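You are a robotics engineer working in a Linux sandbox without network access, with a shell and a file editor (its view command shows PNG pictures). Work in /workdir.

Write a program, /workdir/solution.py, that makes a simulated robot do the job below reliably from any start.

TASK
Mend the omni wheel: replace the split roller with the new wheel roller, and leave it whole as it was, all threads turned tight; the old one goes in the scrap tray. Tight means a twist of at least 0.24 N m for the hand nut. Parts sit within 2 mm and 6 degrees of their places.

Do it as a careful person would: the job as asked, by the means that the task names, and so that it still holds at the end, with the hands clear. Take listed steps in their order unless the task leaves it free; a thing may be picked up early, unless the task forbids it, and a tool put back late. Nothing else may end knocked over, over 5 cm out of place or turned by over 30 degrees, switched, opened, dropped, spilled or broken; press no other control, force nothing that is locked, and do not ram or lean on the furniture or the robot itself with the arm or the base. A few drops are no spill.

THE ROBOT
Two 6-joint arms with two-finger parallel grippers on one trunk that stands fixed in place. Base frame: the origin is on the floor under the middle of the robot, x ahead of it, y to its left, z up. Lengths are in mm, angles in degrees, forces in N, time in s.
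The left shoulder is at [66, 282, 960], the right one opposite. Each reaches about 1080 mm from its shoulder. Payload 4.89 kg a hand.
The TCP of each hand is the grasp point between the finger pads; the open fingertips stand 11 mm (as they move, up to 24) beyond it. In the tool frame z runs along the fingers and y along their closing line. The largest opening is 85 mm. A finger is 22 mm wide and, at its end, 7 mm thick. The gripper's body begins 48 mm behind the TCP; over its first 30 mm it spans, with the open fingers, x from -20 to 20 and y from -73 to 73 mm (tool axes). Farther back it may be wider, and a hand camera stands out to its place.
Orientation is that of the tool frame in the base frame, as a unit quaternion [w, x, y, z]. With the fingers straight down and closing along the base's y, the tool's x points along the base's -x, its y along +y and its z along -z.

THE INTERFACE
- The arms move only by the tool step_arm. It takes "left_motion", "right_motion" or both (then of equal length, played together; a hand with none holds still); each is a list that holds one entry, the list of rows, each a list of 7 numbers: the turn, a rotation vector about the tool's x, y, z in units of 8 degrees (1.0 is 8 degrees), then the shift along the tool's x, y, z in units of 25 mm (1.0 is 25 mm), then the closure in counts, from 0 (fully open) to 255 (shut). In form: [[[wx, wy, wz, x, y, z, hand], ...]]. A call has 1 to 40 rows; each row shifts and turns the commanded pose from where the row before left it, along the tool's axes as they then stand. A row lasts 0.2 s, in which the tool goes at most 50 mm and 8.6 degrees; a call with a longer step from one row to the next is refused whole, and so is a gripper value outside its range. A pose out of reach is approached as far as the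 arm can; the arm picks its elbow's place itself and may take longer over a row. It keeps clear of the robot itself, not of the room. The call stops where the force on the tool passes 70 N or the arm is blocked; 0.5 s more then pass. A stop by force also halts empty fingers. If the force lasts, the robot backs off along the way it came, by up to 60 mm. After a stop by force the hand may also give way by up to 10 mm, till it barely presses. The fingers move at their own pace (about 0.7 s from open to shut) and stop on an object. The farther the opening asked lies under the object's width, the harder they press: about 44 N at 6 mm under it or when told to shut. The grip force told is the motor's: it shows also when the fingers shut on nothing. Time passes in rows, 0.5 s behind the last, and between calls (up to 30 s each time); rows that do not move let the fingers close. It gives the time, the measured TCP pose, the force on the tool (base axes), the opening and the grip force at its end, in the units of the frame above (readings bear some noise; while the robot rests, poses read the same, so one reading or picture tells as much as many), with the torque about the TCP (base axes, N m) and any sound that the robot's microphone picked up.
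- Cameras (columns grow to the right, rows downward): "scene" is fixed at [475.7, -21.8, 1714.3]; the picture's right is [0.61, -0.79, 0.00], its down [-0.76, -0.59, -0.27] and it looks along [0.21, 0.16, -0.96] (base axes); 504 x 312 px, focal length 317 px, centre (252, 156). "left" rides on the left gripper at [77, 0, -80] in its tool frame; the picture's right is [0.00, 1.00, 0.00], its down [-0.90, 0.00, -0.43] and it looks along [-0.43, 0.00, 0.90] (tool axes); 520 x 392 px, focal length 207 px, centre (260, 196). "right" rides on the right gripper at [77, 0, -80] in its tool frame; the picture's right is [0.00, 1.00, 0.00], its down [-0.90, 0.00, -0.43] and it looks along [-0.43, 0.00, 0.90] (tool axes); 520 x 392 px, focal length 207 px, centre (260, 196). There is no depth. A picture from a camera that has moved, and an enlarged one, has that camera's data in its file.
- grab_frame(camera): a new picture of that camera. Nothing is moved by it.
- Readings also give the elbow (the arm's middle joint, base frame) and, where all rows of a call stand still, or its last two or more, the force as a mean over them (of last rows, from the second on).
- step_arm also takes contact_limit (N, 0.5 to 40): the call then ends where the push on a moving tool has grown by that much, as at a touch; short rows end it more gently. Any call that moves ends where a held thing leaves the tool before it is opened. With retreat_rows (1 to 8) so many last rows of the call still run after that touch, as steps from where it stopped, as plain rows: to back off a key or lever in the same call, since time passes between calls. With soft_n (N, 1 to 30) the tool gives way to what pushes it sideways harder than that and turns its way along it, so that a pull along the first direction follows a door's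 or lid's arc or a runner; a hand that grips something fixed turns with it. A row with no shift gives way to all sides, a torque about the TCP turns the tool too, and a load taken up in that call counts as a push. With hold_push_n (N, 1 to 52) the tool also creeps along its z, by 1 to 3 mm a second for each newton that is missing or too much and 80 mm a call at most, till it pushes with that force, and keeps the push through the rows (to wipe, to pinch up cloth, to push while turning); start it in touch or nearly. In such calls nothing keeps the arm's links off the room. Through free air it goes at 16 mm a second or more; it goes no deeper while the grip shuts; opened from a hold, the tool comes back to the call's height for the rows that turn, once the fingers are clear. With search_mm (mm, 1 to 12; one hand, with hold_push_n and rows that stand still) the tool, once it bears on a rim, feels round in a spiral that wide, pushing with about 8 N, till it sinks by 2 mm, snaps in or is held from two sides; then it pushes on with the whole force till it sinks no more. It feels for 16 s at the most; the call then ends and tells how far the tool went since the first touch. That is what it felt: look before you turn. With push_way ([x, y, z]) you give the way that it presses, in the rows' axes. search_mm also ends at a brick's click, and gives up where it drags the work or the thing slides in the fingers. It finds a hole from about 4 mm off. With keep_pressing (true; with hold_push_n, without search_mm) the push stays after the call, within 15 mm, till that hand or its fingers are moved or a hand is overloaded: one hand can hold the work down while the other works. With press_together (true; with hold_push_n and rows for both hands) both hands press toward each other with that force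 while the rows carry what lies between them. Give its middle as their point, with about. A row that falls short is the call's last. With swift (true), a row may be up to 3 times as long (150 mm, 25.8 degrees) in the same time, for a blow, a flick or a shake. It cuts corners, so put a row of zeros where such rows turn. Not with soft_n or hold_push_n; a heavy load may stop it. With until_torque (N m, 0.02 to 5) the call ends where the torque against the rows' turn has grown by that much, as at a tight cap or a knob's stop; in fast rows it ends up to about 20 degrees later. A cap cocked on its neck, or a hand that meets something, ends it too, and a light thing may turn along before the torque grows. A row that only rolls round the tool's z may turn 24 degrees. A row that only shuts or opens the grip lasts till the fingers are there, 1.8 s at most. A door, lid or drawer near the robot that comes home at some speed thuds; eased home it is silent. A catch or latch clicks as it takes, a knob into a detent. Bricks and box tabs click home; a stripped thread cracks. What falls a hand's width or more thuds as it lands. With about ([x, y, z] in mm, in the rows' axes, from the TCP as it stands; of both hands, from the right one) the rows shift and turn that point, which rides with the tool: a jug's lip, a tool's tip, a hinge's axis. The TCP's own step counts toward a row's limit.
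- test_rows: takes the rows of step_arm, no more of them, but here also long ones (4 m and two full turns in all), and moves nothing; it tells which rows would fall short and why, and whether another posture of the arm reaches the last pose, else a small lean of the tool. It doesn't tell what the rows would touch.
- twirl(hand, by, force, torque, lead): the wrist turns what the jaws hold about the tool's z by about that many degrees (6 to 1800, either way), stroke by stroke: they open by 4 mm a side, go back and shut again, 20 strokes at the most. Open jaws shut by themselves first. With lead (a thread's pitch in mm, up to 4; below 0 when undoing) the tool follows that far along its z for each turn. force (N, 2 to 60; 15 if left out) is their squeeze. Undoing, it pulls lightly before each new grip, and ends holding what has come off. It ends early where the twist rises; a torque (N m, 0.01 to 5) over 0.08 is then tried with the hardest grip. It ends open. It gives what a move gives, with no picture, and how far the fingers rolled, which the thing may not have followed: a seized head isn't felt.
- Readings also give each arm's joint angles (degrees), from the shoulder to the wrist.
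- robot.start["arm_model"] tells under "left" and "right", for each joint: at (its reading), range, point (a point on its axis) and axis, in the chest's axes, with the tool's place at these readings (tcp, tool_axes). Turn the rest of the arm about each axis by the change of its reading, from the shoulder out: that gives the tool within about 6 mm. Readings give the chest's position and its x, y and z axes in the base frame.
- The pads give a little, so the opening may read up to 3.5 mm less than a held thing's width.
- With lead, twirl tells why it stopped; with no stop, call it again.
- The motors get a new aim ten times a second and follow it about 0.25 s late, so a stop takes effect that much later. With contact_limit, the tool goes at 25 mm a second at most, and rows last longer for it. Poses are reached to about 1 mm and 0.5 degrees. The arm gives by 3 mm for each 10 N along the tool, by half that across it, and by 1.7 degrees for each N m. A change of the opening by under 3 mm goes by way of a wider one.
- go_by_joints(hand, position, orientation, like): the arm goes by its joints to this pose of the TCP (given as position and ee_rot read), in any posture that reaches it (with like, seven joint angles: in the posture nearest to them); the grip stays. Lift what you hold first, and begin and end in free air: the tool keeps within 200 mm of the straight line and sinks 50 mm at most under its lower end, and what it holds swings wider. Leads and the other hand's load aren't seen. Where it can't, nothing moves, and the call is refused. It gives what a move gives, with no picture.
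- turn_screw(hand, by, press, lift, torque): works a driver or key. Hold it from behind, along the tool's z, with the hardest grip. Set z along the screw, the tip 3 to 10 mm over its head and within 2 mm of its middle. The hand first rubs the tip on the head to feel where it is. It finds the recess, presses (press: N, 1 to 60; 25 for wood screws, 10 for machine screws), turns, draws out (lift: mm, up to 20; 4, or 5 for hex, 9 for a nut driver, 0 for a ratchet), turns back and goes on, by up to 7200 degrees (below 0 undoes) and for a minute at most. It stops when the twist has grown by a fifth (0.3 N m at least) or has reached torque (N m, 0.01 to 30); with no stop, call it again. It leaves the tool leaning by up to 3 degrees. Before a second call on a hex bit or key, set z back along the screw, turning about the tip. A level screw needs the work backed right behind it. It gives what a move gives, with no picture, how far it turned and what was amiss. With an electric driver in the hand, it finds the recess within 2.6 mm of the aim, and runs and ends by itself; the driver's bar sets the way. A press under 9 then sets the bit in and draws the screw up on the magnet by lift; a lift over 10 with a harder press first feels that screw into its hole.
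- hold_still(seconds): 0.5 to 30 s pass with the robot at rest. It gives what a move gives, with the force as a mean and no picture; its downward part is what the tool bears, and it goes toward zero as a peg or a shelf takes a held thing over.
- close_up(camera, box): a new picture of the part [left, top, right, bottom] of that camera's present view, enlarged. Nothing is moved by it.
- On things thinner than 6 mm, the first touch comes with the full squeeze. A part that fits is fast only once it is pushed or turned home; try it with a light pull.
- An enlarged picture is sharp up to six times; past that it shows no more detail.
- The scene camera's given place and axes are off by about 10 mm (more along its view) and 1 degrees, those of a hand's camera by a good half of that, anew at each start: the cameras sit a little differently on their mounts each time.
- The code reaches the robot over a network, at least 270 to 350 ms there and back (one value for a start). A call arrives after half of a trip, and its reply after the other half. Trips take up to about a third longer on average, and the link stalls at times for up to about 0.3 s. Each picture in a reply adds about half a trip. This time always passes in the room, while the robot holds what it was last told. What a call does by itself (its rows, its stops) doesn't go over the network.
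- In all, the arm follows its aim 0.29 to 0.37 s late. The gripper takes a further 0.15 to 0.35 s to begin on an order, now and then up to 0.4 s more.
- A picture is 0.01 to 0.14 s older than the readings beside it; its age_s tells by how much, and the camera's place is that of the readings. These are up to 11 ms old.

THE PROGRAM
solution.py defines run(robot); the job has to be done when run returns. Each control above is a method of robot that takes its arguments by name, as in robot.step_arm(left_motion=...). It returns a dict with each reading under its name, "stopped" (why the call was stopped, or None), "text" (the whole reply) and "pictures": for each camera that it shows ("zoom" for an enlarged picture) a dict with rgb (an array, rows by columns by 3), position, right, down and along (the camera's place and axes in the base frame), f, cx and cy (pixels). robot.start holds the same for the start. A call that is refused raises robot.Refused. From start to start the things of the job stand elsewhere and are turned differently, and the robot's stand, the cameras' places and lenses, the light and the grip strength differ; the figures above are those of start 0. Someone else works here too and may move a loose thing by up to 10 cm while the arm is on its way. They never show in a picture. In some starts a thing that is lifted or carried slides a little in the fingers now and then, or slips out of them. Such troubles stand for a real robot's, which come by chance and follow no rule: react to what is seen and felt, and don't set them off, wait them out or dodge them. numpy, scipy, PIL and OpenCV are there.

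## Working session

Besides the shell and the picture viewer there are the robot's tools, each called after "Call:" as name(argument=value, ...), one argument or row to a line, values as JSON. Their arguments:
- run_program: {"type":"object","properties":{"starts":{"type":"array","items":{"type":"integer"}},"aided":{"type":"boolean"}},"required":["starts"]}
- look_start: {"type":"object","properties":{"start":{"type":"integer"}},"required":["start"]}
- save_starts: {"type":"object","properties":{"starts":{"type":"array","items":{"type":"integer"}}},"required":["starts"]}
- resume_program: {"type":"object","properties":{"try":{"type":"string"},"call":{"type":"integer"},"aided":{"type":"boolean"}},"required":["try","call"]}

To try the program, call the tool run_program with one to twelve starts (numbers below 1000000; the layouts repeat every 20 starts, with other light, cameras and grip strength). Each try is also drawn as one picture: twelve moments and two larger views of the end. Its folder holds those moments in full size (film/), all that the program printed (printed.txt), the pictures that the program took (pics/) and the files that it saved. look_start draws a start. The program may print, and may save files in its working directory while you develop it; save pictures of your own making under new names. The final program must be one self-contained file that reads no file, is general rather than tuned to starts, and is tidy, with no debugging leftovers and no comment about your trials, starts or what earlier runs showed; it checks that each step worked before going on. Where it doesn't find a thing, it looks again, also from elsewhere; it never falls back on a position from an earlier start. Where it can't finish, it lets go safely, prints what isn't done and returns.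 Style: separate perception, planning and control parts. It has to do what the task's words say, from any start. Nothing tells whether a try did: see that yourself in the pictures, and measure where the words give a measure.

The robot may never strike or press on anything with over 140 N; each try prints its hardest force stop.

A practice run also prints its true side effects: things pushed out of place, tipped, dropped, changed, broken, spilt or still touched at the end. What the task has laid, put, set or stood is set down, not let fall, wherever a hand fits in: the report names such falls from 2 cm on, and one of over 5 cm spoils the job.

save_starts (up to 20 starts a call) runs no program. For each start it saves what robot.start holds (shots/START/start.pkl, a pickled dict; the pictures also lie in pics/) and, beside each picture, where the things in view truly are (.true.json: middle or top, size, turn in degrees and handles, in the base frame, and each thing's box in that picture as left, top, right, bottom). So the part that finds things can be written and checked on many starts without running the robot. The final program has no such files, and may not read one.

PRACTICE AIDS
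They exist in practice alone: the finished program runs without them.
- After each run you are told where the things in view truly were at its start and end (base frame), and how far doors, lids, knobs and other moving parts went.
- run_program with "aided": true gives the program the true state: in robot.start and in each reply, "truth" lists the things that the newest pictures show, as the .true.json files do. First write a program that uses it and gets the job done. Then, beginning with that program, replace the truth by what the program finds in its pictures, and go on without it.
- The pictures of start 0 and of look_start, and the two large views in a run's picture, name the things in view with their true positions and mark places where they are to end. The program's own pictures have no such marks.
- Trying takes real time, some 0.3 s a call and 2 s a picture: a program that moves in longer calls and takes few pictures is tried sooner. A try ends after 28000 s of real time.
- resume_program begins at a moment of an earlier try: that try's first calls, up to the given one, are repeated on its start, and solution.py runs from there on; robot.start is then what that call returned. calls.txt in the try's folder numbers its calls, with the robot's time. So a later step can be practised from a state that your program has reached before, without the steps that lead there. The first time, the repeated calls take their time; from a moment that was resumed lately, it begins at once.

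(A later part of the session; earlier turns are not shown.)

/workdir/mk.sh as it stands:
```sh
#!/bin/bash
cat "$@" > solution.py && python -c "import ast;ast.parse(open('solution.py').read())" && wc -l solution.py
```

Call:
run_program(
  starts=[82,83,84,85,86,87,88,89,90,91],
  aided=true,
)

```text
start 82: the program ran to its end; ended at 612 s after 232 calls; force stops 0; side effects: none; picture: runs/023_start82/film.png
truly, at the start (base frame, mm): wheel roller middle [536.0, 6.0, 764.0], turned -45.0 degrees; wheel roller middle [580.0, -13.0, 764.0], turned 0.0 degrees; wheel roller middle [624.0, 6.0, 764.0], turned 45.0 degrees; wheel roller middle [642.0, 49.0, 764.0], turned 90.0 degrees; wheel roller middle [624.0, 93.0, 764.0], turned 135.0 degrees; wheel roller middle [580.0, 111.0, 764.0], turned 180.0 degrees; wheel roller middle [536.0, 93.0, 764.0], turned -135.0 degrees; wheel roller middle [622.0, 220.0, 757.0], turned -170.0 degrees; wheel cover middle [580.0, 49.0, 776.0], turned -135.0 degrees; drive sprocket middle [580.0, 49.0, 793.0], turned -135.0 degrees; hand nut middle [580.0, 49.0, 808.0], turned -135.0 degrees; hub cap middle [580.0, 49.0, 824.0], turned -135.0 degrees; split roller middle [518.0, 49.0, 764.0], turned -90.0 degrees; omni scrap top [491.0, -120.0, 744.0], turned -149.0 degrees; roller cradle middle [622.0, 219.0, 749.0], turned -170.0 degrees; folded t-shirt middle [821.0, 287.0, 771.0], turned -134.0 degrees
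truly, at the end (base frame, mm): wheel roller middle [538.0, 5.0, 764.0], turned -43.0 degrees; wheel roller middle [582.0, -12.0, 764.0], turned 2.0 degrees; wheel roller middle [625.0, 7.0, 764.0], turned 47.0 degrees; wheel roller middle [642.0, 52.0, 764.0], turned 92.0 degrees; wheel roller middle [622.0, 95.0, 764.0], turned 137.0 degrees; wheel roller middle [578.0, 112.0, 764.0], turned -178.0 degrees; wheel roller middle [534.0, 92.0, 764.0], turned -133.0 degrees; wheel roller middle [622.0, 244.0, 757.0], turned 167.0 degrees; wheel cover middle [546.0, 197.0, 760.0], turned -129.0 degrees; drive sprocket middle [542.0, 151.0, 748.0], turned -65.0 degrees; hand nut middle [686.0, 249.0, 747.0], turned -148.0 degrees; hub cap middle [549.0, 84.0, 773.0], turned -99.0 degrees; split roller middle [423.0, 66.0, 751.0], turned 0.0 degrees; omni scrap top [491.0, -120.0, 744.0], turned -149.0 degrees; wheel hub middle [580.0, 49.0, 789.0], turned -133.0 degrees; scrap tray middle [491.0, -120.0, 753.0], turned -149.0 degrees
hub cap r28 -> r47 z10 t155
hand nut r52 -> r51 z14 t0
sprocket r57 -> r108 z-19 t0
cover r54 -> r151 z-7 t10
split roller r64 -> r157 z-16 t49

start 83: the program ran to its end; ended at 591 s after 227 calls; force stops 0; side effects: omni split was dropped, not set down; picture: runs/023_start83/film.png
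truly, at the start (base frame, mm): wheel roller middle [536.0, 6.0, 764.0], turned -45.0 degrees; wheel roller middle [580.0, -13.0, 764.0], turned 0.0 degrees; wheel roller middle [624.0, 6.0, 764.0], turned 45.0 degrees; wheel roller middle [642.0, 49.0, 764.0], turned 90.0 degrees; wheel roller middle [624.0, 93.0, 764.0], turned 135.0 degrees; wheel roller middle [580.0, 111.0, 764.0], turned 180.0 degrees; wheel roller middle [536.0, 93.0, 764.0], turned -135.0 degrees; wheel roller middle [734.0, 131.0, 757.0], turned -124.0 degrees; wheel cover middle [580.0, 49.0, 776.0], turned -135.0 degrees; drive sprocket middle [580.0, 49.0, 793.0], turned -135.0 degrees; hand nut middle [580.0, 49.0, 808.0], turned -135.0 degrees; hub cap middle [580.0, 49.0, 824.0], turned -135.0 degrees; split roller middle [518.0, 49.0, 764.0], turned -90.0 degrees; omni scrap top [385.0, -25.0, 744.0], turned -137.0 degrees; wheel leaflet middle [859.0, -195.0, 873.0], turned -132.0 degrees; folded t-shirt middle [821.0, 287.0, 771.0], turned -134.0 degrees
truly, at the end (base frame, mm): wheel roller middle [537.0, 5.0, 764.0], turned -43.0 degrees; wheel roller middle [582.0, -13.0, 764.0], turned 2.0 degrees; wheel roller middle [625.0, 7.0, 764.0], turned 47.0 degrees; wheel roller middle [642.0, 52.0, 764.0], turned 92.0 degrees; wheel roller middle [622.0, 95.0, 764.0], turned 137.0 degrees; wheel roller middle [578.0, 112.0, 764.0], turned -178.0 degrees; wheel roller middle [534.0, 92.0, 764.0], turned -133.0 degrees; wheel roller middle [734.0, 131.0, 757.0], turned -124.0 degrees; wheel cover middle [438.0, 97.0, 749.0], turned -141.0 degrees; drive sprocket middle [557.0, -137.0, 748.0], turned -153.0 degrees; hand nut middle [553.0, 13.0, 777.0], turned -22.0 degrees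; hub cap middle [725.0, 76.0, 747.0], turned 28.0 degrees; split roller middle [598.0, 95.0, 778.0], turned -107.0 degrees; omni scrap top [383.0, -26.0, 744.0], turned -136.0 degrees; wheel hub middle [580.0, 49.0, 789.0], turned -133.0 degrees; roller cradle middle [735.0, 131.0, 749.0], turned -124.0 degrees
hub cap r75 -> r147 z-20 t0
hand nut r53 -> r53 z14 t1
sprocket r61 -> r188 z-19 t0
cover r65 -> r149 z-18 t0
split roller r59 -> r48 z11 t43

start 84: the program ran to its end; ended at 442 s after 172 calls; force stops 0; side effects: none; picture: runs/023_start84/film.png
truly, at the start (base frame, mm): wheel roller middle [607.0, 6.0, 764.0], turned -45.0 degrees; wheel roller middle [651.0, -13.0, 764.0], turned 0.0 degrees; wheel roller middle [694.0, 6.0, 764.0], turned 45.0 degrees; wheel roller middle [713.0, 49.0, 764.0], turned 90.0 degrees; wheel roller middle [694.0, 93.0, 764.0], turned 135.0 degrees; wheel roller middle [651.0, 111.0, 764.0], turned 180.0 degrees; wheel roller middle [607.0, 93.0, 764.0], turned -135.0 degrees; wheel roller middle [809.0, 108.0, 757.0], turned -142.0 degrees; wheel cover middle [651.0, 49.0, 776.0], turned -135.0 degrees; drive sprocket middle [651.0, 49.0, 793.0], turned -135.0 degrees; hand nut middle [651.0, 49.0, 808.0], turned -135.0 degrees; hub cap middle [651.0, 49.0, 824.0], turned -135.0 degrees; split roller middle [589.0, 49.0, 764.0], turned -90.0 degrees; omni scrap top [469.0, -17.0, 744.0], turned -108.0 degrees; folded t-shirt middle [892.0, 287.0, 771.0], turned -134.0 degrees; wheel leaflet middle [930.0, -138.0, 873.0], turned -135.0 degrees
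truly, at the end (base frame, mm): wheel roller middle [608.0, 4.0, 764.0], turned -43.0 degrees; wheel roller middle [653.0, -13.0, 764.0], turned 2.0 degrees; wheel roller middle [696.0, 7.0, 764.0], turned 47.0 degrees; wheel roller middle [712.0, 51.0, 764.0], turned 92.0 degrees; wheel roller middle [693.0, 94.0, 764.0], turned 137.0 degrees; wheel roller middle [649.0, 112.0, 764.0], turned -178.0 degrees; wheel roller middle [605.0, 92.0, 764.0], turned -133.0 degrees; wheel roller middle [809.0, 108.0, 757.0], turned -142.0 degrees; wheel cover middle [651.0, 50.0, 776.0], turned -133.0 degrees; drive sprocket middle [652.0, 26.0, 801.0], turned -162.0 degrees; hand nut middle [708.0, 43.0, 781.0], turned -157.0 degrees; hub cap middle [590.0, 165.0, 747.0], turned -43.0 degrees; split roller middle [588.0, 47.0, 764.0], turned -88.0 degrees; omni scrap top [469.0, -17.0, 744.0], turned -108.0 degrees; wheel hub middle [651.0, 49.0, 789.0], turned -133.0 degrees; roller cradle middle [809.0, 107.0, 749.0], turned -142.0 degrees
hub cap r88 -> r131 z-20 t0
hand nut r21 -> r59 z15 t179
sprocket r20 -> r22 z34 t62
cover something is in the way of the cover

start 85: the program ran to its end; ended at 522 s after 209 calls; force stops 0; side effects: omni cover is still touched; picture: runs/023_start85/film.png
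truly, at the start (base frame, mm): wheel roller middle [536.0, 6.0, 764.0], turned -45.0 degrees; wheel roller middle [580.0, -13.0, 764.0], turned 0.0 degrees; wheel roller middle [624.0, 6.0, 764.0], turned 45.0 degrees; wheel roller middle [642.0, 49.0, 764.0], turned 90.0 degrees; wheel roller middle [624.0, 93.0, 764.0], turned 135.0 degrees; wheel roller middle [580.0, 111.0, 764.0], turned 180.0 degrees; wheel roller middle [536.0, 93.0, 764.0], turned -135.0 degrees; wheel roller middle [597.0, 229.0, 757.0], turned -164.0 degrees; wheel cover middle [580.0, 49.0, 776.0], turned -135.0 degrees; drive sprocket middle [580.0, 49.0, 793.0], turned -135.0 degrees; hand nut middle [580.0, 49.0, 808.0], turned -135.0 degrees; hub cap middle [580.0, 49.0, 824.0], turned -135.0 degrees; split roller middle [518.0, 49.0, 764.0], turned -90.0 degrees; omni scrap top [497.0, 166.0, 744.0], turned 38.0 degrees; scrap tray middle [497.0, 166.0, 753.0], turned 38.0 degrees; roller cradle middle [597.0, 228.0, 749.0], turned -164.0 degrees
truly, at the end (base frame, mm): wheel roller middle [537.0, 4.0, 764.0], turned -43.0 degrees; wheel roller middle [582.0, -13.0, 764.0], turned 2.0 degrees; wheel roller middle [625.0, 7.0, 764.0], turned 47.0 degrees; wheel roller middle [641.0, 52.0, 764.0], turned 92.0 degrees; wheel roller middle [622.0, 95.0, 764.0], turned 137.0 degrees; wheel roller middle [578.0, 112.0, 764.0], turned -178.0 degrees; wheel roller middle [534.0, 91.0, 764.0], turned -133.0 degrees; wheel roller middle [597.0, 229.0, 757.0], turned -164.0 degrees; wheel cover middle [555.0, 88.0, 783.0], turned -142.0 degrees; drive sprocket middle [463.0, 75.0, 748.0], turned 20.0 degrees; hand nut middle [548.0, 137.0, 747.0], turned -55.0 degrees; hub cap middle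 [554.0, -77.0, 747.0], turned -1.0 degrees; split roller middle [518.0, 47.0, 764.0], turned -88.0 degrees; omni scrap top [470.0, 204.0, 744.0], turned 38.0 degrees; wheel hub middle [580.0, 49.0, 789.0], turned -133.0 degrees; scrap tray middle [470.0, 204.0, 753.0], turned 38.0 degrees
hub cap r85 -> r129 z-20 t180
hand nut r49 -> r49 z14 t0
sprocket r77 -> r119 z-19 t180
cover r18 -> r45 z16 t1
split roller something is in the way of the split roller

start 86: the program ran to its end; ended at 598 s after 225 calls; force stops 0; side effects: none; picture: runs/023_start86/film.png
truly, at the start (base frame, mm): wheel roller middle [501.0, 41.0, 764.0], turned -45.0 degrees; wheel roller middle [544.0, 23.0, 764.0], turned 0.0 degrees; wheel roller middle [588.0, 41.0, 764.0], turned 45.0 degrees; wheel roller middle [606.0, 85.0, 764.0], turned 90.0 degrees; wheel roller middle [588.0, 129.0, 764.0], turned 135.0 degrees; wheel roller middle [544.0, 147.0, 764.0], turned 180.0 degrees; wheel roller middle [501.0, 129.0, 764.0], turned -135.0 degrees; wheel roller middle [609.0, 239.0, 757.0], turned -126.0 degrees; wheel cover middle [544.0, 85.0, 776.0], turned -135.0 degrees; drive sprocket middle [544.0, 85.0, 793.0], turned -135.0 degrees; hand nut middle [544.0, 85.0, 808.0], turned -135.0 degrees; hub cap middle [544.0, 85.0, 824.0], turned -135.0 degrees; split roller middle [482.0, 85.0, 764.0], turned -90.0 degrees; omni scrap top [379.0, -5.0, 744.0], turned -159.0 degrees; folded t-shirt middle [786.0, 323.0, 771.0], turned -134.0 degrees; folded t-shirt middle [786.0, 327.0, 750.0], turned -136.0 degrees
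truly, at the end (base frame, mm): wheel roller middle [502.0, 40.0, 764.0], turned -43.0 degrees; wheel roller middle [546.0, 23.0, 764.0], turned 1.0 degrees; wheel roller middle [589.0, 42.0, 764.0], turned 47.0 degrees; wheel roller middle [606.0, 87.0, 764.0], turned 92.0 degrees; wheel roller middle [587.0, 130.0, 764.0], turned 137.0 degrees; wheel roller middle [543.0, 147.0, 764.0], turned -178.0 degrees; wheel roller middle [499.0, 127.0, 764.0], turned -133.0 degrees; wheel roller middle [611.0, 241.0, 757.0], turned -127.0 degrees; wheel cover middle [535.0, 155.0, 781.0], turned -122.0 degrees; drive sprocket middle [557.0, 201.0, 748.0], turned 72.0 degrees; hand nut middle [559.0, -44.0, 747.0], turned 19.0 degrees; hub cap middle [578.0, 116.0, 770.0], turned -45.0 degrees; split roller middle [536.0, 68.0, 778.0], turned -31.0 degrees; omni scrap top [379.0, -5.0, 744.0], turned -159.0 degrees; wheel hub middle [544.0, 85.0, 789.0], turned -133.0 degrees; scrap tray middle [379.0, -5.0, 753.0], turned -159.0 degrees
hub cap r53 -> r46 z5 t66
hand nut r66 -> r65 z14 t1
sprocket r71 -> r117 z-19 t180
cover r50 -> r61 z16 t3
split roller r48 -> r19 z11 t176

start 87: the program ran to its end; ended at 580 s after 226 calls; force stops 0; side effects: none; picture: runs/023_start87/film.png
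truly, at the start (base frame, mm): wheel roller middle [571.0, -30.0, 764.0], turned -45.0 degrees; wheel roller middle [615.0, -48.0, 764.0], turned 0.0 degrees; wheel roller middle [659.0, -30.0, 764.0], turned 45.0 degrees; wheel roller middle [677.0, 14.0, 764.0], turned 90.0 degrees; wheel roller middle [659.0, 58.0, 764.0], turned 135.0 degrees; wheel roller middle [615.0, 76.0, 764.0], turned 180.0 degrees; wheel roller middle [571.0, 58.0, 764.0], turned -135.0 degrees; wheel roller middle [684.0, 161.0, 757.0], turned -159.0 degrees; wheel cover middle [615.0, 14.0, 776.0], turned -135.0 degrees; drive sprocket middle [615.0, 14.0, 793.0], turned -135.0 degrees; hand nut middle [615.0, 14.0, 808.0], turned -135.0 degrees; hub cap middle [615.0, 14.0, 824.0], turned -135.0 degrees; split roller middle [553.0, 14.0, 764.0], turned -90.0 degrees; omni scrap top [623.0, -190.0, 744.0], turned -160.0 degrees; scrap tray middle [623.0, -190.0, 753.0], turned -160.0 degrees; wheel hub middle [615.0, 14.0, 789.0], turned -135.0 degrees
truly, at the end (base frame, mm): wheel roller middle [573.0, -31.0, 764.0], turned -43.0 degrees; wheel roller middle [617.0, -48.0, 764.0], turned 2.0 degrees; wheel roller middle [660.0, -28.0, 764.0], turned 47.0 degrees; wheel roller middle [677.0, 16.0, 764.0], turned 92.0 degrees; wheel roller middle [658.0, 60.0, 764.0], turned 137.0 degrees; wheel roller middle [613.0, 76.0, 764.0], turned -178.0 degrees; wheel roller middle [570.0, 57.0, 764.0], turned -133.0 degrees; wheel roller middle [684.0, 161.0, 757.0], turned -159.0 degrees; wheel cover middle [600.0, -82.0, 772.0], turned -138.0 degrees; drive sprocket middle [645.0, -99.0, 748.0], turned 172.0 degrees; hand nut middle [489.0, -152.0, 747.0], turned 75.0 degrees; hub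 cap middle [619.0, -31.0, 769.0], turned -10.0 degrees; split roller middle [585.0, 11.0, 778.0], turned -26.0 degrees; omni scrap top [624.0, -193.0, 744.0], turned -161.0 degrees; wheel hub middle [615.0, 14.0, 789.0], turned -133.0 degrees; roller cradle middle [684.0, 161.0, 749.0], turned -159.0 degrees
hub cap r51 -> r46 z4 t72
hand nut r52 -> r53 z14 t0
sprocket r64 -> r125 z-19 t180
cover r88 -> r97 z5 t20
split roller r29 -> r30 z11 t41

start 88: the program ran to its end; ended at 447 s after 175 calls; force stops 0; side effects: none; picture: runs/023_start88/film.png
truly, at the start (base frame, mm): wheel roller middle [571.0, 41.0, 764.0], turned -45.0 degrees; wheel roller middle [615.0, 23.0, 764.0], turned 0.0 degrees; wheel roller middle [659.0, 41.0, 764.0], turned 45.0 degrees; wheel roller middle [677.0, 85.0, 764.0], turned 90.0 degrees; wheel roller middle [659.0, 129.0, 764.0], turned 135.0 degrees; wheel roller middle [615.0, 147.0, 764.0], turned 180.0 degrees; wheel roller middle [571.0, 129.0, 764.0], turned -135.0 degrees; wheel roller middle [778.0, 112.0, 757.0], turned -172.0 degrees; wheel cover middle [615.0, 85.0, 776.0], turned -135.0 degrees; drive sprocket middle [615.0, 85.0, 793.0], turned -135.0 degrees; hand nut middle [615.0, 85.0, 808.0], turned -135.0 degrees; hub cap middle [615.0, 85.0, 824.0], turned -135.0 degrees; split roller middle [553.0, 85.0, 764.0], turned -90.0 degrees; omni scrap top [460.0, -16.0, 744.0], turned 163.0 degrees; scrap tray middle [460.0, -16.0, 753.0], turned 163.0 degrees; wheel hub middle [615.0, 85.0, 789.0], turned -135.0 degrees
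truly, at the end (base frame, mm): wheel roller middle [573.0, 39.0, 764.0], turned -43.0 degrees; wheel roller middle [617.0, 23.0, 764.0], turned 2.0 degrees; wheel roller middle [660.0, 43.0, 764.0], turned 47.0 degrees; wheel roller middle [677.0, 87.0, 764.0], turned 92.0 degrees; wheel roller middle [657.0, 130.0, 764.0], turned 137.0 degrees; wheel roller middle [613.0, 147.0, 764.0], turned -178.0 degrees; wheel roller middle [570.0, 128.0, 764.0], turned -133.0 degrees; wheel roller middle [778.0, 112.0, 757.0], turned -172.0 degrees; wheel cover middle [615.0, 85.0, 776.0], turned -133.0 degrees; drive sprocket middle [629.0, 105.0, 801.0], turned -138.0 degrees; hand nut middle [602.0, 140.0, 781.0], turned -32.0 degrees; hub cap middle [602.0, 44.0, 782.0], turned -41.0 degrees; split roller middle [553.0, 83.0, 764.0], turned -88.0 degrees; omni scrap top [460.0, -16.0, 744.0], turned 163.0 degrees; wheel hub middle [615.0, 85.0, 789.0], turned -133.0 degrees; roller cradle middle [778.0, 112.0, 749.0], turned -172.0 degrees
hub cap r43 -> r43 z14 t0
hand nut r56 -> r57 z14 t1
sprocket r23 -> r25 z34 t56
cover something is in the way of the cover

start 89: the program ran to its end; ended at 473 s after 189 calls; force stops 0; side effects: omni sprocket is still touched; picture: runs/023_start89/film.png
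truly, at the start (base frame, mm): wheel roller middle [642.0, 41.0, 764.0], turned -45.0 degrees; wheel roller middle [686.0, 23.0, 764.0], turned 0.0 degrees; wheel roller middle [730.0, 41.0, 764.0], turned 45.0 degrees; wheel roller middle [748.0, 85.0, 764.0], turned 90.0 degrees; wheel roller middle [730.0, 129.0, 764.0], turned 135.0 degrees; wheel roller middle [686.0, 147.0, 764.0], turned 180.0 degrees; wheel roller middle [642.0, 129.0, 764.0], turned -135.0 degrees; wheel roller middle [813.0, 162.0, 757.0], turned -126.0 degrees; wheel cover middle [686.0, 85.0, 776.0], turned -135.0 degrees; drive sprocket middle [686.0, 85.0, 793.0], turned -135.0 degrees; hand nut middle [686.0, 85.0, 808.0], turned -135.0 degrees; hub cap middle [686.0, 85.0, 824.0], turned -135.0 degrees; split roller middle [624.0, 85.0, 764.0], turned -90.0 degrees; omni scrap top [562.0, -52.0, 744.0], turned -132.0 degrees; scrap tray middle [562.0, -52.0, 753.0], turned -132.0 degrees; wheel hub middle [686.0, 85.0, 789.0], turned -135.0 degrees
truly, at the end (base frame, mm): wheel roller middle [643.0, 39.0, 764.0], turned -43.0 degrees; wheel roller middle [688.0, 23.0, 764.0], turned 2.0 degrees; wheel roller middle [731.0, 42.0, 764.0], turned 47.0 degrees; wheel roller middle [748.0, 87.0, 764.0], turned 92.0 degrees; wheel roller middle [728.0, 130.0, 764.0], turned 137.0 degrees; wheel roller middle [684.0, 147.0, 764.0], turned -178.0 degrees; wheel roller middle [640.0, 127.0, 764.0], turned -133.0 degrees; wheel roller middle [819.0, 169.0, 757.0], turned -124.0 degrees; wheel cover middle [686.0, 85.0, 776.0], turned -133.0 degrees; drive sprocket middle [723.0, 105.0, 790.0], turned -130.0 degrees; hand nut middle [783.0, 136.0, 747.0], turned -47.0 degrees; hub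 cap middle [778.0, 256.0, 747.0], turned -40.0 degrees; split roller middle [624.0, 83.0, 764.0], turned -88.0 degrees; omni scrap top [562.0, -52.0, 744.0], turned -132.0 degrees; wheel hub middle [686.0, 85.0, 789.0], turned -133.0 degrees; roller cradle middle [820.0, 170.0, 749.0], turned -124.0 degrees
hub cap r86 -> r194 z-20 t0
hand nut r86 -> r110 z-20 t180
sprocket r24 -> r26 z33 t56
cover something is in the way of the cover

start 90: the program ran to its end; ended at 446 s after 176 calls; force stops 0; side effects: omni sprocket is still touched; picture: runs/023_start90/film.png
truly, at the start (base frame, mm): wheel roller middle [501.0, 41.0, 764.0], turned -45.0 degrees; wheel roller middle [544.0, 23.0, 764.0], turned 0.0 degrees; wheel roller middle [588.0, 41.0, 764.0], turned 45.0 degrees; wheel roller middle [606.0, 85.0, 764.0], turned 90.0 degrees; wheel roller middle [588.0, 129.0, 764.0], turned 135.0 degrees; wheel roller middle [544.0, 147.0, 764.0], turned 180.0 degrees; wheel roller middle [501.0, 129.0, 764.0], turned -135.0 degrees; wheel roller middle [638.0, 165.0, 757.0], turned -118.0 degrees; wheel cover middle [544.0, 85.0, 776.0], turned -135.0 degrees; drive sprocket middle [544.0, 85.0, 793.0], turned -135.0 degrees; hand nut middle [544.0, 85.0, 808.0], turned -135.0 degrees; hub cap middle [544.0, 85.0, 824.0], turned -135.0 degrees; split roller middle [482.0, 85.0, 764.0], turned -90.0 degrees; omni scrap top [395.0, -2.0, 744.0], turned 148.0 degrees; wheel leaflet middle [753.0, -155.0, 873.0], turned -121.0 degrees; folded t-shirt middle [786.0, 323.0, 771.0], turned -134.0 degrees
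truly, at the end (base frame, mm): wheel roller middle [502.0, 39.0, 764.0], turned -44.0 degrees; wheel roller middle [546.0, 23.0, 764.0], turned 2.0 degrees; wheel roller middle [589.0, 42.0, 764.0], turned 47.0 degrees; wheel roller middle [606.0, 86.0, 764.0], turned 92.0 degrees; wheel roller middle [587.0, 130.0, 764.0], turned 136.0 degrees; wheel roller middle [543.0, 147.0, 764.0], turned -179.0 degrees; wheel roller middle [499.0, 127.0, 764.0], turned -133.0 degrees; wheel roller middle [638.0, 165.0, 757.0], turned -118.0 degrees; wheel cover middle [545.0, 85.0, 776.0], turned -133.0 degrees; drive sprocket middle [530.0, 48.0, 788.0], turned -134.0 degrees; hand nut middle [671.0, 52.0, 747.0], turned -173.0 degrees; hub cap middle [691.0, 107.0, 747.0], turned -93.0 degrees; split roller middle [482.0, 83.0, 764.0], turned -88.0 degrees; omni scrap top [395.0, -2.0, 744.0], turned 148.0 degrees; wheel hub middle [544.0, 85.0, 789.0], turned -133.0 degrees; roller cradle middle [639.0, 165.0, 749.0], turned -118.0 degrees
hub cap r90 -> r148 z-20 t180
hand nut r89 -> r131 z-20 t180
sprocket r34 -> r40 z21 t14
cover something is in the way of the cover

start 91: the program ran to its end; ended at 534 s after 204 calls; force stops 0; side effects: omni cover is still touched; picture: runs/023_start91/film.png
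truly, at the start (base frame, mm): wheel roller middle [607.0, 6.0, 764.0], turned -45.0 degrees; wheel roller middle [651.0, -13.0, 764.0], turned 0.0 degrees; wheel roller middle [694.0, 6.0, 764.0], turned 45.0 degrees; wheel roller middle [713.0, 49.0, 764.0], turned 90.0 degrees; wheel roller middle [694.0, 93.0, 764.0], turned 135.0 degrees; wheel roller middle [651.0, 111.0, 764.0], turned -180.0 degrees; wheel roller middle [607.0, 93.0, 764.0], turned -135.0 degrees; wheel roller middle [604.0, 162.0, 757.0], turned -150.0 degrees; wheel cover middle [651.0, 49.0, 776.0], turned -135.0 degrees; drive sprocket middle [651.0, 49.0, 793.0], turned -135.0 degrees; hand nut middle [651.0, 49.0, 808.0], turned -135.0 degrees; hub cap middle [651.0, 49.0, 824.0], turned -135.0 degrees; split roller middle [589.0, 49.0, 764.0], turned -90.0 degrees; omni scrap top [538.0, -61.0, 744.0], turned -118.0 degrees; scrap tray middle [538.0, -61.0, 753.0], turned -118.0 degrees; roller cradle middle [604.0, 161.0, 749.0], turned -150.0 degrees
truly, at the end (base frame, mm): wheel roller middle [608.0, 5.0, 764.0], turned -43.0 degrees; wheel roller middle [652.0, -13.0, 765.0], turned 1.0 degrees; wheel roller middle [695.0, 7.0, 765.0], turned 47.0 degrees; wheel roller middle [712.0, 51.0, 765.0], turned 92.0 degrees; wheel roller middle [693.0, 95.0, 765.0], turned 136.0 degrees; wheel roller middle [648.0, 112.0, 764.0], turned -178.0 degrees; wheel roller middle [603.0, 163.0, 757.0], turned -150.0 degrees; wheel cover middle [587.0, 93.0, 783.0], turned -135.0 degrees; drive sprocket middle [671.0, 216.0, 748.0], turned 89.0 degrees; hand nut middle [765.0, 164.0, 747.0], turned -79.0 degrees; hub cap middle [592.0, 101.0, 751.0], turned 39.0 degrees; split roller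 middle [588.0, 48.0, 764.0], turned -88.0 degrees; omni scrap top [538.0, -61.0, 744.0], turned -118.0 degrees; wheel hub middle [650.0, 50.0, 789.0], turned -133.0 degrees; roller cradle middle [604.0, 162.0, 749.0], turned -150.0 degrees; scrap tray middle [538.0, -61.0, 753.0], turned -118.0 degrees
hub cap r70 -> r77 z-16 t90
hand nut r24 -> r162 z-20 t0
sprocket r59 -> r60 z15 t1
cover r40 -> r78 z10 t25
split roller something is in the way of the split roller
```

```bash
cd /workdir && ls && cat b.sh && wc -l src/* && diff -r src good_022/src && echo same; cat src/00_head.py src/10_parts.py
```

```text
an1.py
b.sh
e1.py
e2.py
e3.py
ed.py
ev.py
good_022
lg.py
lib0.py
lint.py
main.py
mk.sh
mock.py
mont.py
pics
pk.py
rect.py
runs
shots
solution.py
src
start0
t10.py
t2.py
t3.py
t4.py
t5.py
t6.py
t7.py
t8.py
t9.py
t_cal.py
t_dim.py
t_dim2.py
t_lib.py
tools_list.py
v
vw.py
x_dbg.py
x_drop.py
x_full.py
x_main.py
x_util.py
#!/bin/bash
# b.sh [dbg files]
./mk.sh src/[0-9]*.py "$@"
  119 src/00_head.py
  121 src/10_parts.py
  364 src/20_vision.py
   71 src/30_plan.py
  136 src/40_hand.py
  549 src/50_job.py
 1360 total
same
"""Replace the split roller of an omni wheel.

One hand (the worker) strips the wheel, swaps the roller and builds the wheel up
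again; the other (the helper) holds the wheel down while the cap is pulled off.
Lengths are in mm, angles in degrees, forces in N, torques in N m.
"""
from dataclasses import dataclass, replace
from functools import partial

import cv2
import numpy as np
from scipy import ndimage
from scipy.optimize import least_squares
from scipy.spatial.transform import Rotation

UP = np.array([0.0, 0.0, 1.0])
SHUT = 255.0
MOST_ROWS = 40


class Failure(Exception):
    """A step could not be done."""


class Mishap(Exception):
    """A part slipped or did not get to its place; it has to be found and taken again."""


# =============================================================================
# Geometry
# =============================================================================

def turn(axis, degrees):
    return Rotation.from_euler(axis, degrees, degrees=True).as_matrix()


def heading(degrees):
    return turn("z", degrees)[:, 0]


def bearing(vector):
    return float(np.degrees(np.arctan2(vector[1], vector[0])))


def nearest(angle, to, period=360.0):
    """The angle, shifted by whole periods to lie as near as it can to another."""
    return to + (angle - to + period / 2) % period - period / 2


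def flat_distance(a, b):
    return float(np.hypot(a[0] - b[0], a[1] - b[1]))


def passing_distance(start, end, point):
    """How near the straight way from start to end comes to a point, seen from above."""
    way = at_height(end - start, 0)
    return flat_distance(start + way * np.clip((point - start) @ way / (way @ way + 1e-9), 0, 1), point)


def at_height(point, z):
    return np.array([point[0], point[1], z], float)


@dataclass(frozen=True)
class Pose:
    """A frame in the base frame: its origin p and its axes, the columns of R."""
    p: np.ndarray
    R: np.ndarray

    @staticmethod
    def level(p, yaw=0.0):
        return Pose(np.array(p, float), turn("z", yaw))

    @property
    def yaw(self):
        return bearing(self.R[:, 0])

    @property
    def tilt(self):
        return float(np.degrees(np.arccos(np.clip(self.R[2, 2], -1, 1))))

    def __matmul__(self, other):
        return Pose(self.outer(other.p), self.R @ other.R)

    def inverse(self):
        return Pose(-self.p @ self.R, self.R.T)

    def outer(self, points):
        return np.asarray(points) @ self.R.T + self.p

    def inner(self, points):
        return (np.asarray(points) - self.p) @ self.R

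    def shifted(self, offset):
        return Pose(self.p + offset, self.R)

    def no_lower_than(self, z):
        return Pose(at_height(self.p, max(self.p[2], z)), self.R)

    def nudged(self, step):
        """Shifted by step[:3] and turned by the rotation vector step[3:], in its own axes."""
        return self @ Pose(np.array(step[:3], float),
                           Rotation.from_rotvec(step[3:], degrees=True).as_matrix())


def fingertip(width):
    """How far the fingertips stand beyond the TCP at this opening."""
    return float(np.interp(width, [0, 28, 36, 45, 57, 70, 85], [24, 24, 23.2, 21.9, 19.5, 16, 11]))


def tool_at(point, yaw, pitch=0.0):
    """The tool pointing down; its camera is behind it as it heads along yaw."""
    return Pose(np.array(point, float), turn("z", yaw) @ np.diag([-1.0, 1.0, -1.0]) @ turn("y", pitch))


def closure_for(width):
    return float(np.clip(3 * (85.2 - width), 0, SHUT))


# =============================================================================
# The parts
# =============================================================================

class Shape:
    """A body lofted through closed rings of points."""

    def __init__(self, rings, top_rim_only=False):
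        self.rings = np.array(rings, float)
        self.top_rim_only = top_rim_only
        self.along = np.roll(self.rings, -1, axis=1) - self.rings
        self.middles = self.rings + self.along / 2
        self.across = np.diff(self.rings, axis=0)
        axis = self.rings[-1].mean(0) - self.rings[0].mean(0)
        end = np.broadcast_to(axis, self.rings[:1].shape)
        walls = np.cross(self.along[:-1], np.diff(self.middles, axis=0))
        normals = np.concatenate([-end, walls, end])
        self.normals = normals / np.linalg.norm(normals, axis=-1, keepdims=True)

    def outline(self, eye):
        """Points, directions and outward normals of the edges that bound it, seen from eye."""
        sight = eye - self.middles
        below = np.sum(self.normals[:-1] * sight, -1) > 0
        above = np.sum(self.normals[1:] * sight, -1) > 0
        rim = below != above
        if self.top_rim_only:
            facing = np.sum(self.normals[-2] * sight[-1], -1) / np.linalg.norm(sight[-1], axis=-1)
            rim[:-1] = False
            rim[-1] |= facing > 0.2
            return self.middles[rim], self.along[rim], self.normals[:-1][rim]
        walls, before = self.normals[1:-1], np.roll(self.normals[1:-1], 1, axis=1)
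        points = self.rings[:-1] + self.across / 2
        side = ((np.sum(walls * (eye - points), -1) > 0)
                != (np.sum(before * (eye - points), -1) > 0))
        return (np.concatenate([self.middles[rim], points[side]]),
                np.concatenate([self.along[rim], self.across[side]]),
                np.concatenate([(self.normals[:-1] + self.normals[1:])[rim], (walls + before)[side]]))


def ring(radius, z, count=72):
    """A level ring; radius is a number or a function of the angle."""
    angles = np.arange(count) * 360.0 / count
    r = radius(angles) if callable(radius) else radius
    return np.stack([r * np.cos(np.radians(angles)), r * np.sin(np.radians(angles)),
                     np.full(count, float(z))], -1)


def spoked_ring(z):
    """The outline that hub and cover share; the x axis passes through a roller's bay."""
    corners = np.array([(68.3, -17.75), (52.3, -17.75), (37.0, -11.45), (37.0, 11.45), (52.3, 17.75),
                        (68.3, 17.75), *(70.65 * heading(a)[:2] for a in (18.5, 22.5, 26.5)),
                        (turn("z", 45) @ [68.3, -17.75, 0])[:2]])
    bay = np.concatenate([np.linspace(a, b, int(np.linalg.norm(b - a) / 2) + 1, endpoint=False)
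                          for a, b in zip(corners, corners[1:])])
    bay = np.column_stack([bay, np.full(len(bay), float(z))])
    return np.concatenate([bay @ turn("z", 45 * k).T for k in range(8)])


def nut_ring(z, inset=0.0):
    return ring(lambda a: 17.2 + 0.65 * np.cos(np.radians(12 * a)) - inset, z, 144)


def sprocket_ring(z):
    return ring(lambda a: np.interp(abs(nearest(a, 0, 22.5)), [0, 2.8, 5.6, 8.4, 11.25],
                                    [28.0, 25.3, 23.7, 23.2, 22.85]), z, 128)


def oblong(length, width):
    return np.array([[1, 1, 0], [-1, 1, 0], [-1, -1, 0], [1, -1, 0]]) * [length / 2, width / 2, 0]


@dataclass(frozen=True, eq=False)
class Part:
    """What is known of a thing. Its origin is the middle of its underside, or a roller's middle."""
    name: str
    colour: str
    footprint: np.ndarray        # its outline from above ...
    waist: float                 # ... at this height over the origin
    period: float                # it looks the same when turned by this much
    shape: Shape = None
    width: float = 0.0           # between the fingers
    opening: float = 0.0         # of the fingers as they come down round it
    grip: float = 0.0            # the TCP's height over the origin
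    seat: Pose = None            # its place in the hub's frame
    underside: float = 0.0       # how far it reaches below the origin

    @property
    def radius(self):
        return float(np.linalg.norm(self.footprint[:, :2], axis=1).max())


BARREL = Shape([ring(10.9 - 1.9 * t * t, 16.2 * t, 48)[:, [2, 0, 1]] for t in np.linspace(-1, 1, 25)])

CAP = Part("hub cap", "red", ring(11, 0), 7, 360,
           Shape([ring(10.9, z) for z in np.linspace(1, 11, 10)] + [ring(9.95, 13.7)]),
           width=22, opening=36, grip=26.5, seat=Pose.level([0, 0, 49.5]))
NUT = Part("hand nut", "yellow", nut_ring(0), 9, 30,
           Shape([nut_ring(3.4, 1.1), nut_ring(4.5), nut_ring(8.7), nut_ring(12.9), nut_ring(14, 1.1)]),
           width=35.3, opening=48, grip=26.5, seat=Pose.level([0, 0, 34]))
SPROCKET = Part("sprocket", "black", sprocket_ring(0), 2, 22.5,
                Shape([sprocket_ring(1), sprocket_ring(3)]),
                width=30, opening=42, grip=30, seat=Pose.level([0, 0, 18]))
COVER = Part("cover", "grey", spoked_ring(0), 5, 45,
             Shape([spoked_ring(0), spoked_ring(7)], top_rim_only=True),
             width=40, opening=52, grip=32.5, seat=Pose.level([0, 0, 0]))
NEW_ROLLER = Part("new roller", "green", oblong(33, 20), 0, 180, BARREL,
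                  width=21.5, opening=29, grip=21.5, seat=Pose.level([62, 0, -3], 90), underside=11)
OLD_ROLLER = replace(NEW_ROLLER, name="split roller", colour="olive")
HUB = Part("hub", "grey", spoked_ring(0), 0, 45,
           Shape([spoked_ring(-8), spoked_ring(0)], top_rim_only=True))
TRAY = Part("scrap tray", "red", oblong(110, 90), 24, 180)

HUB_HEIGHT = 27.0        # of the hub's top face, the origin of its frame, over the bench
SHAFT_LENGTH = 58.0      # over that face
CRADLE_HEIGHT = 17.0     # of the new roller's middle over the bench
CRADLE_RADIUS = 33.0
TRAY_FLOOR = 4.0
CAP_TOP = 64.2
THREAD_LENGTH = 10.5
```

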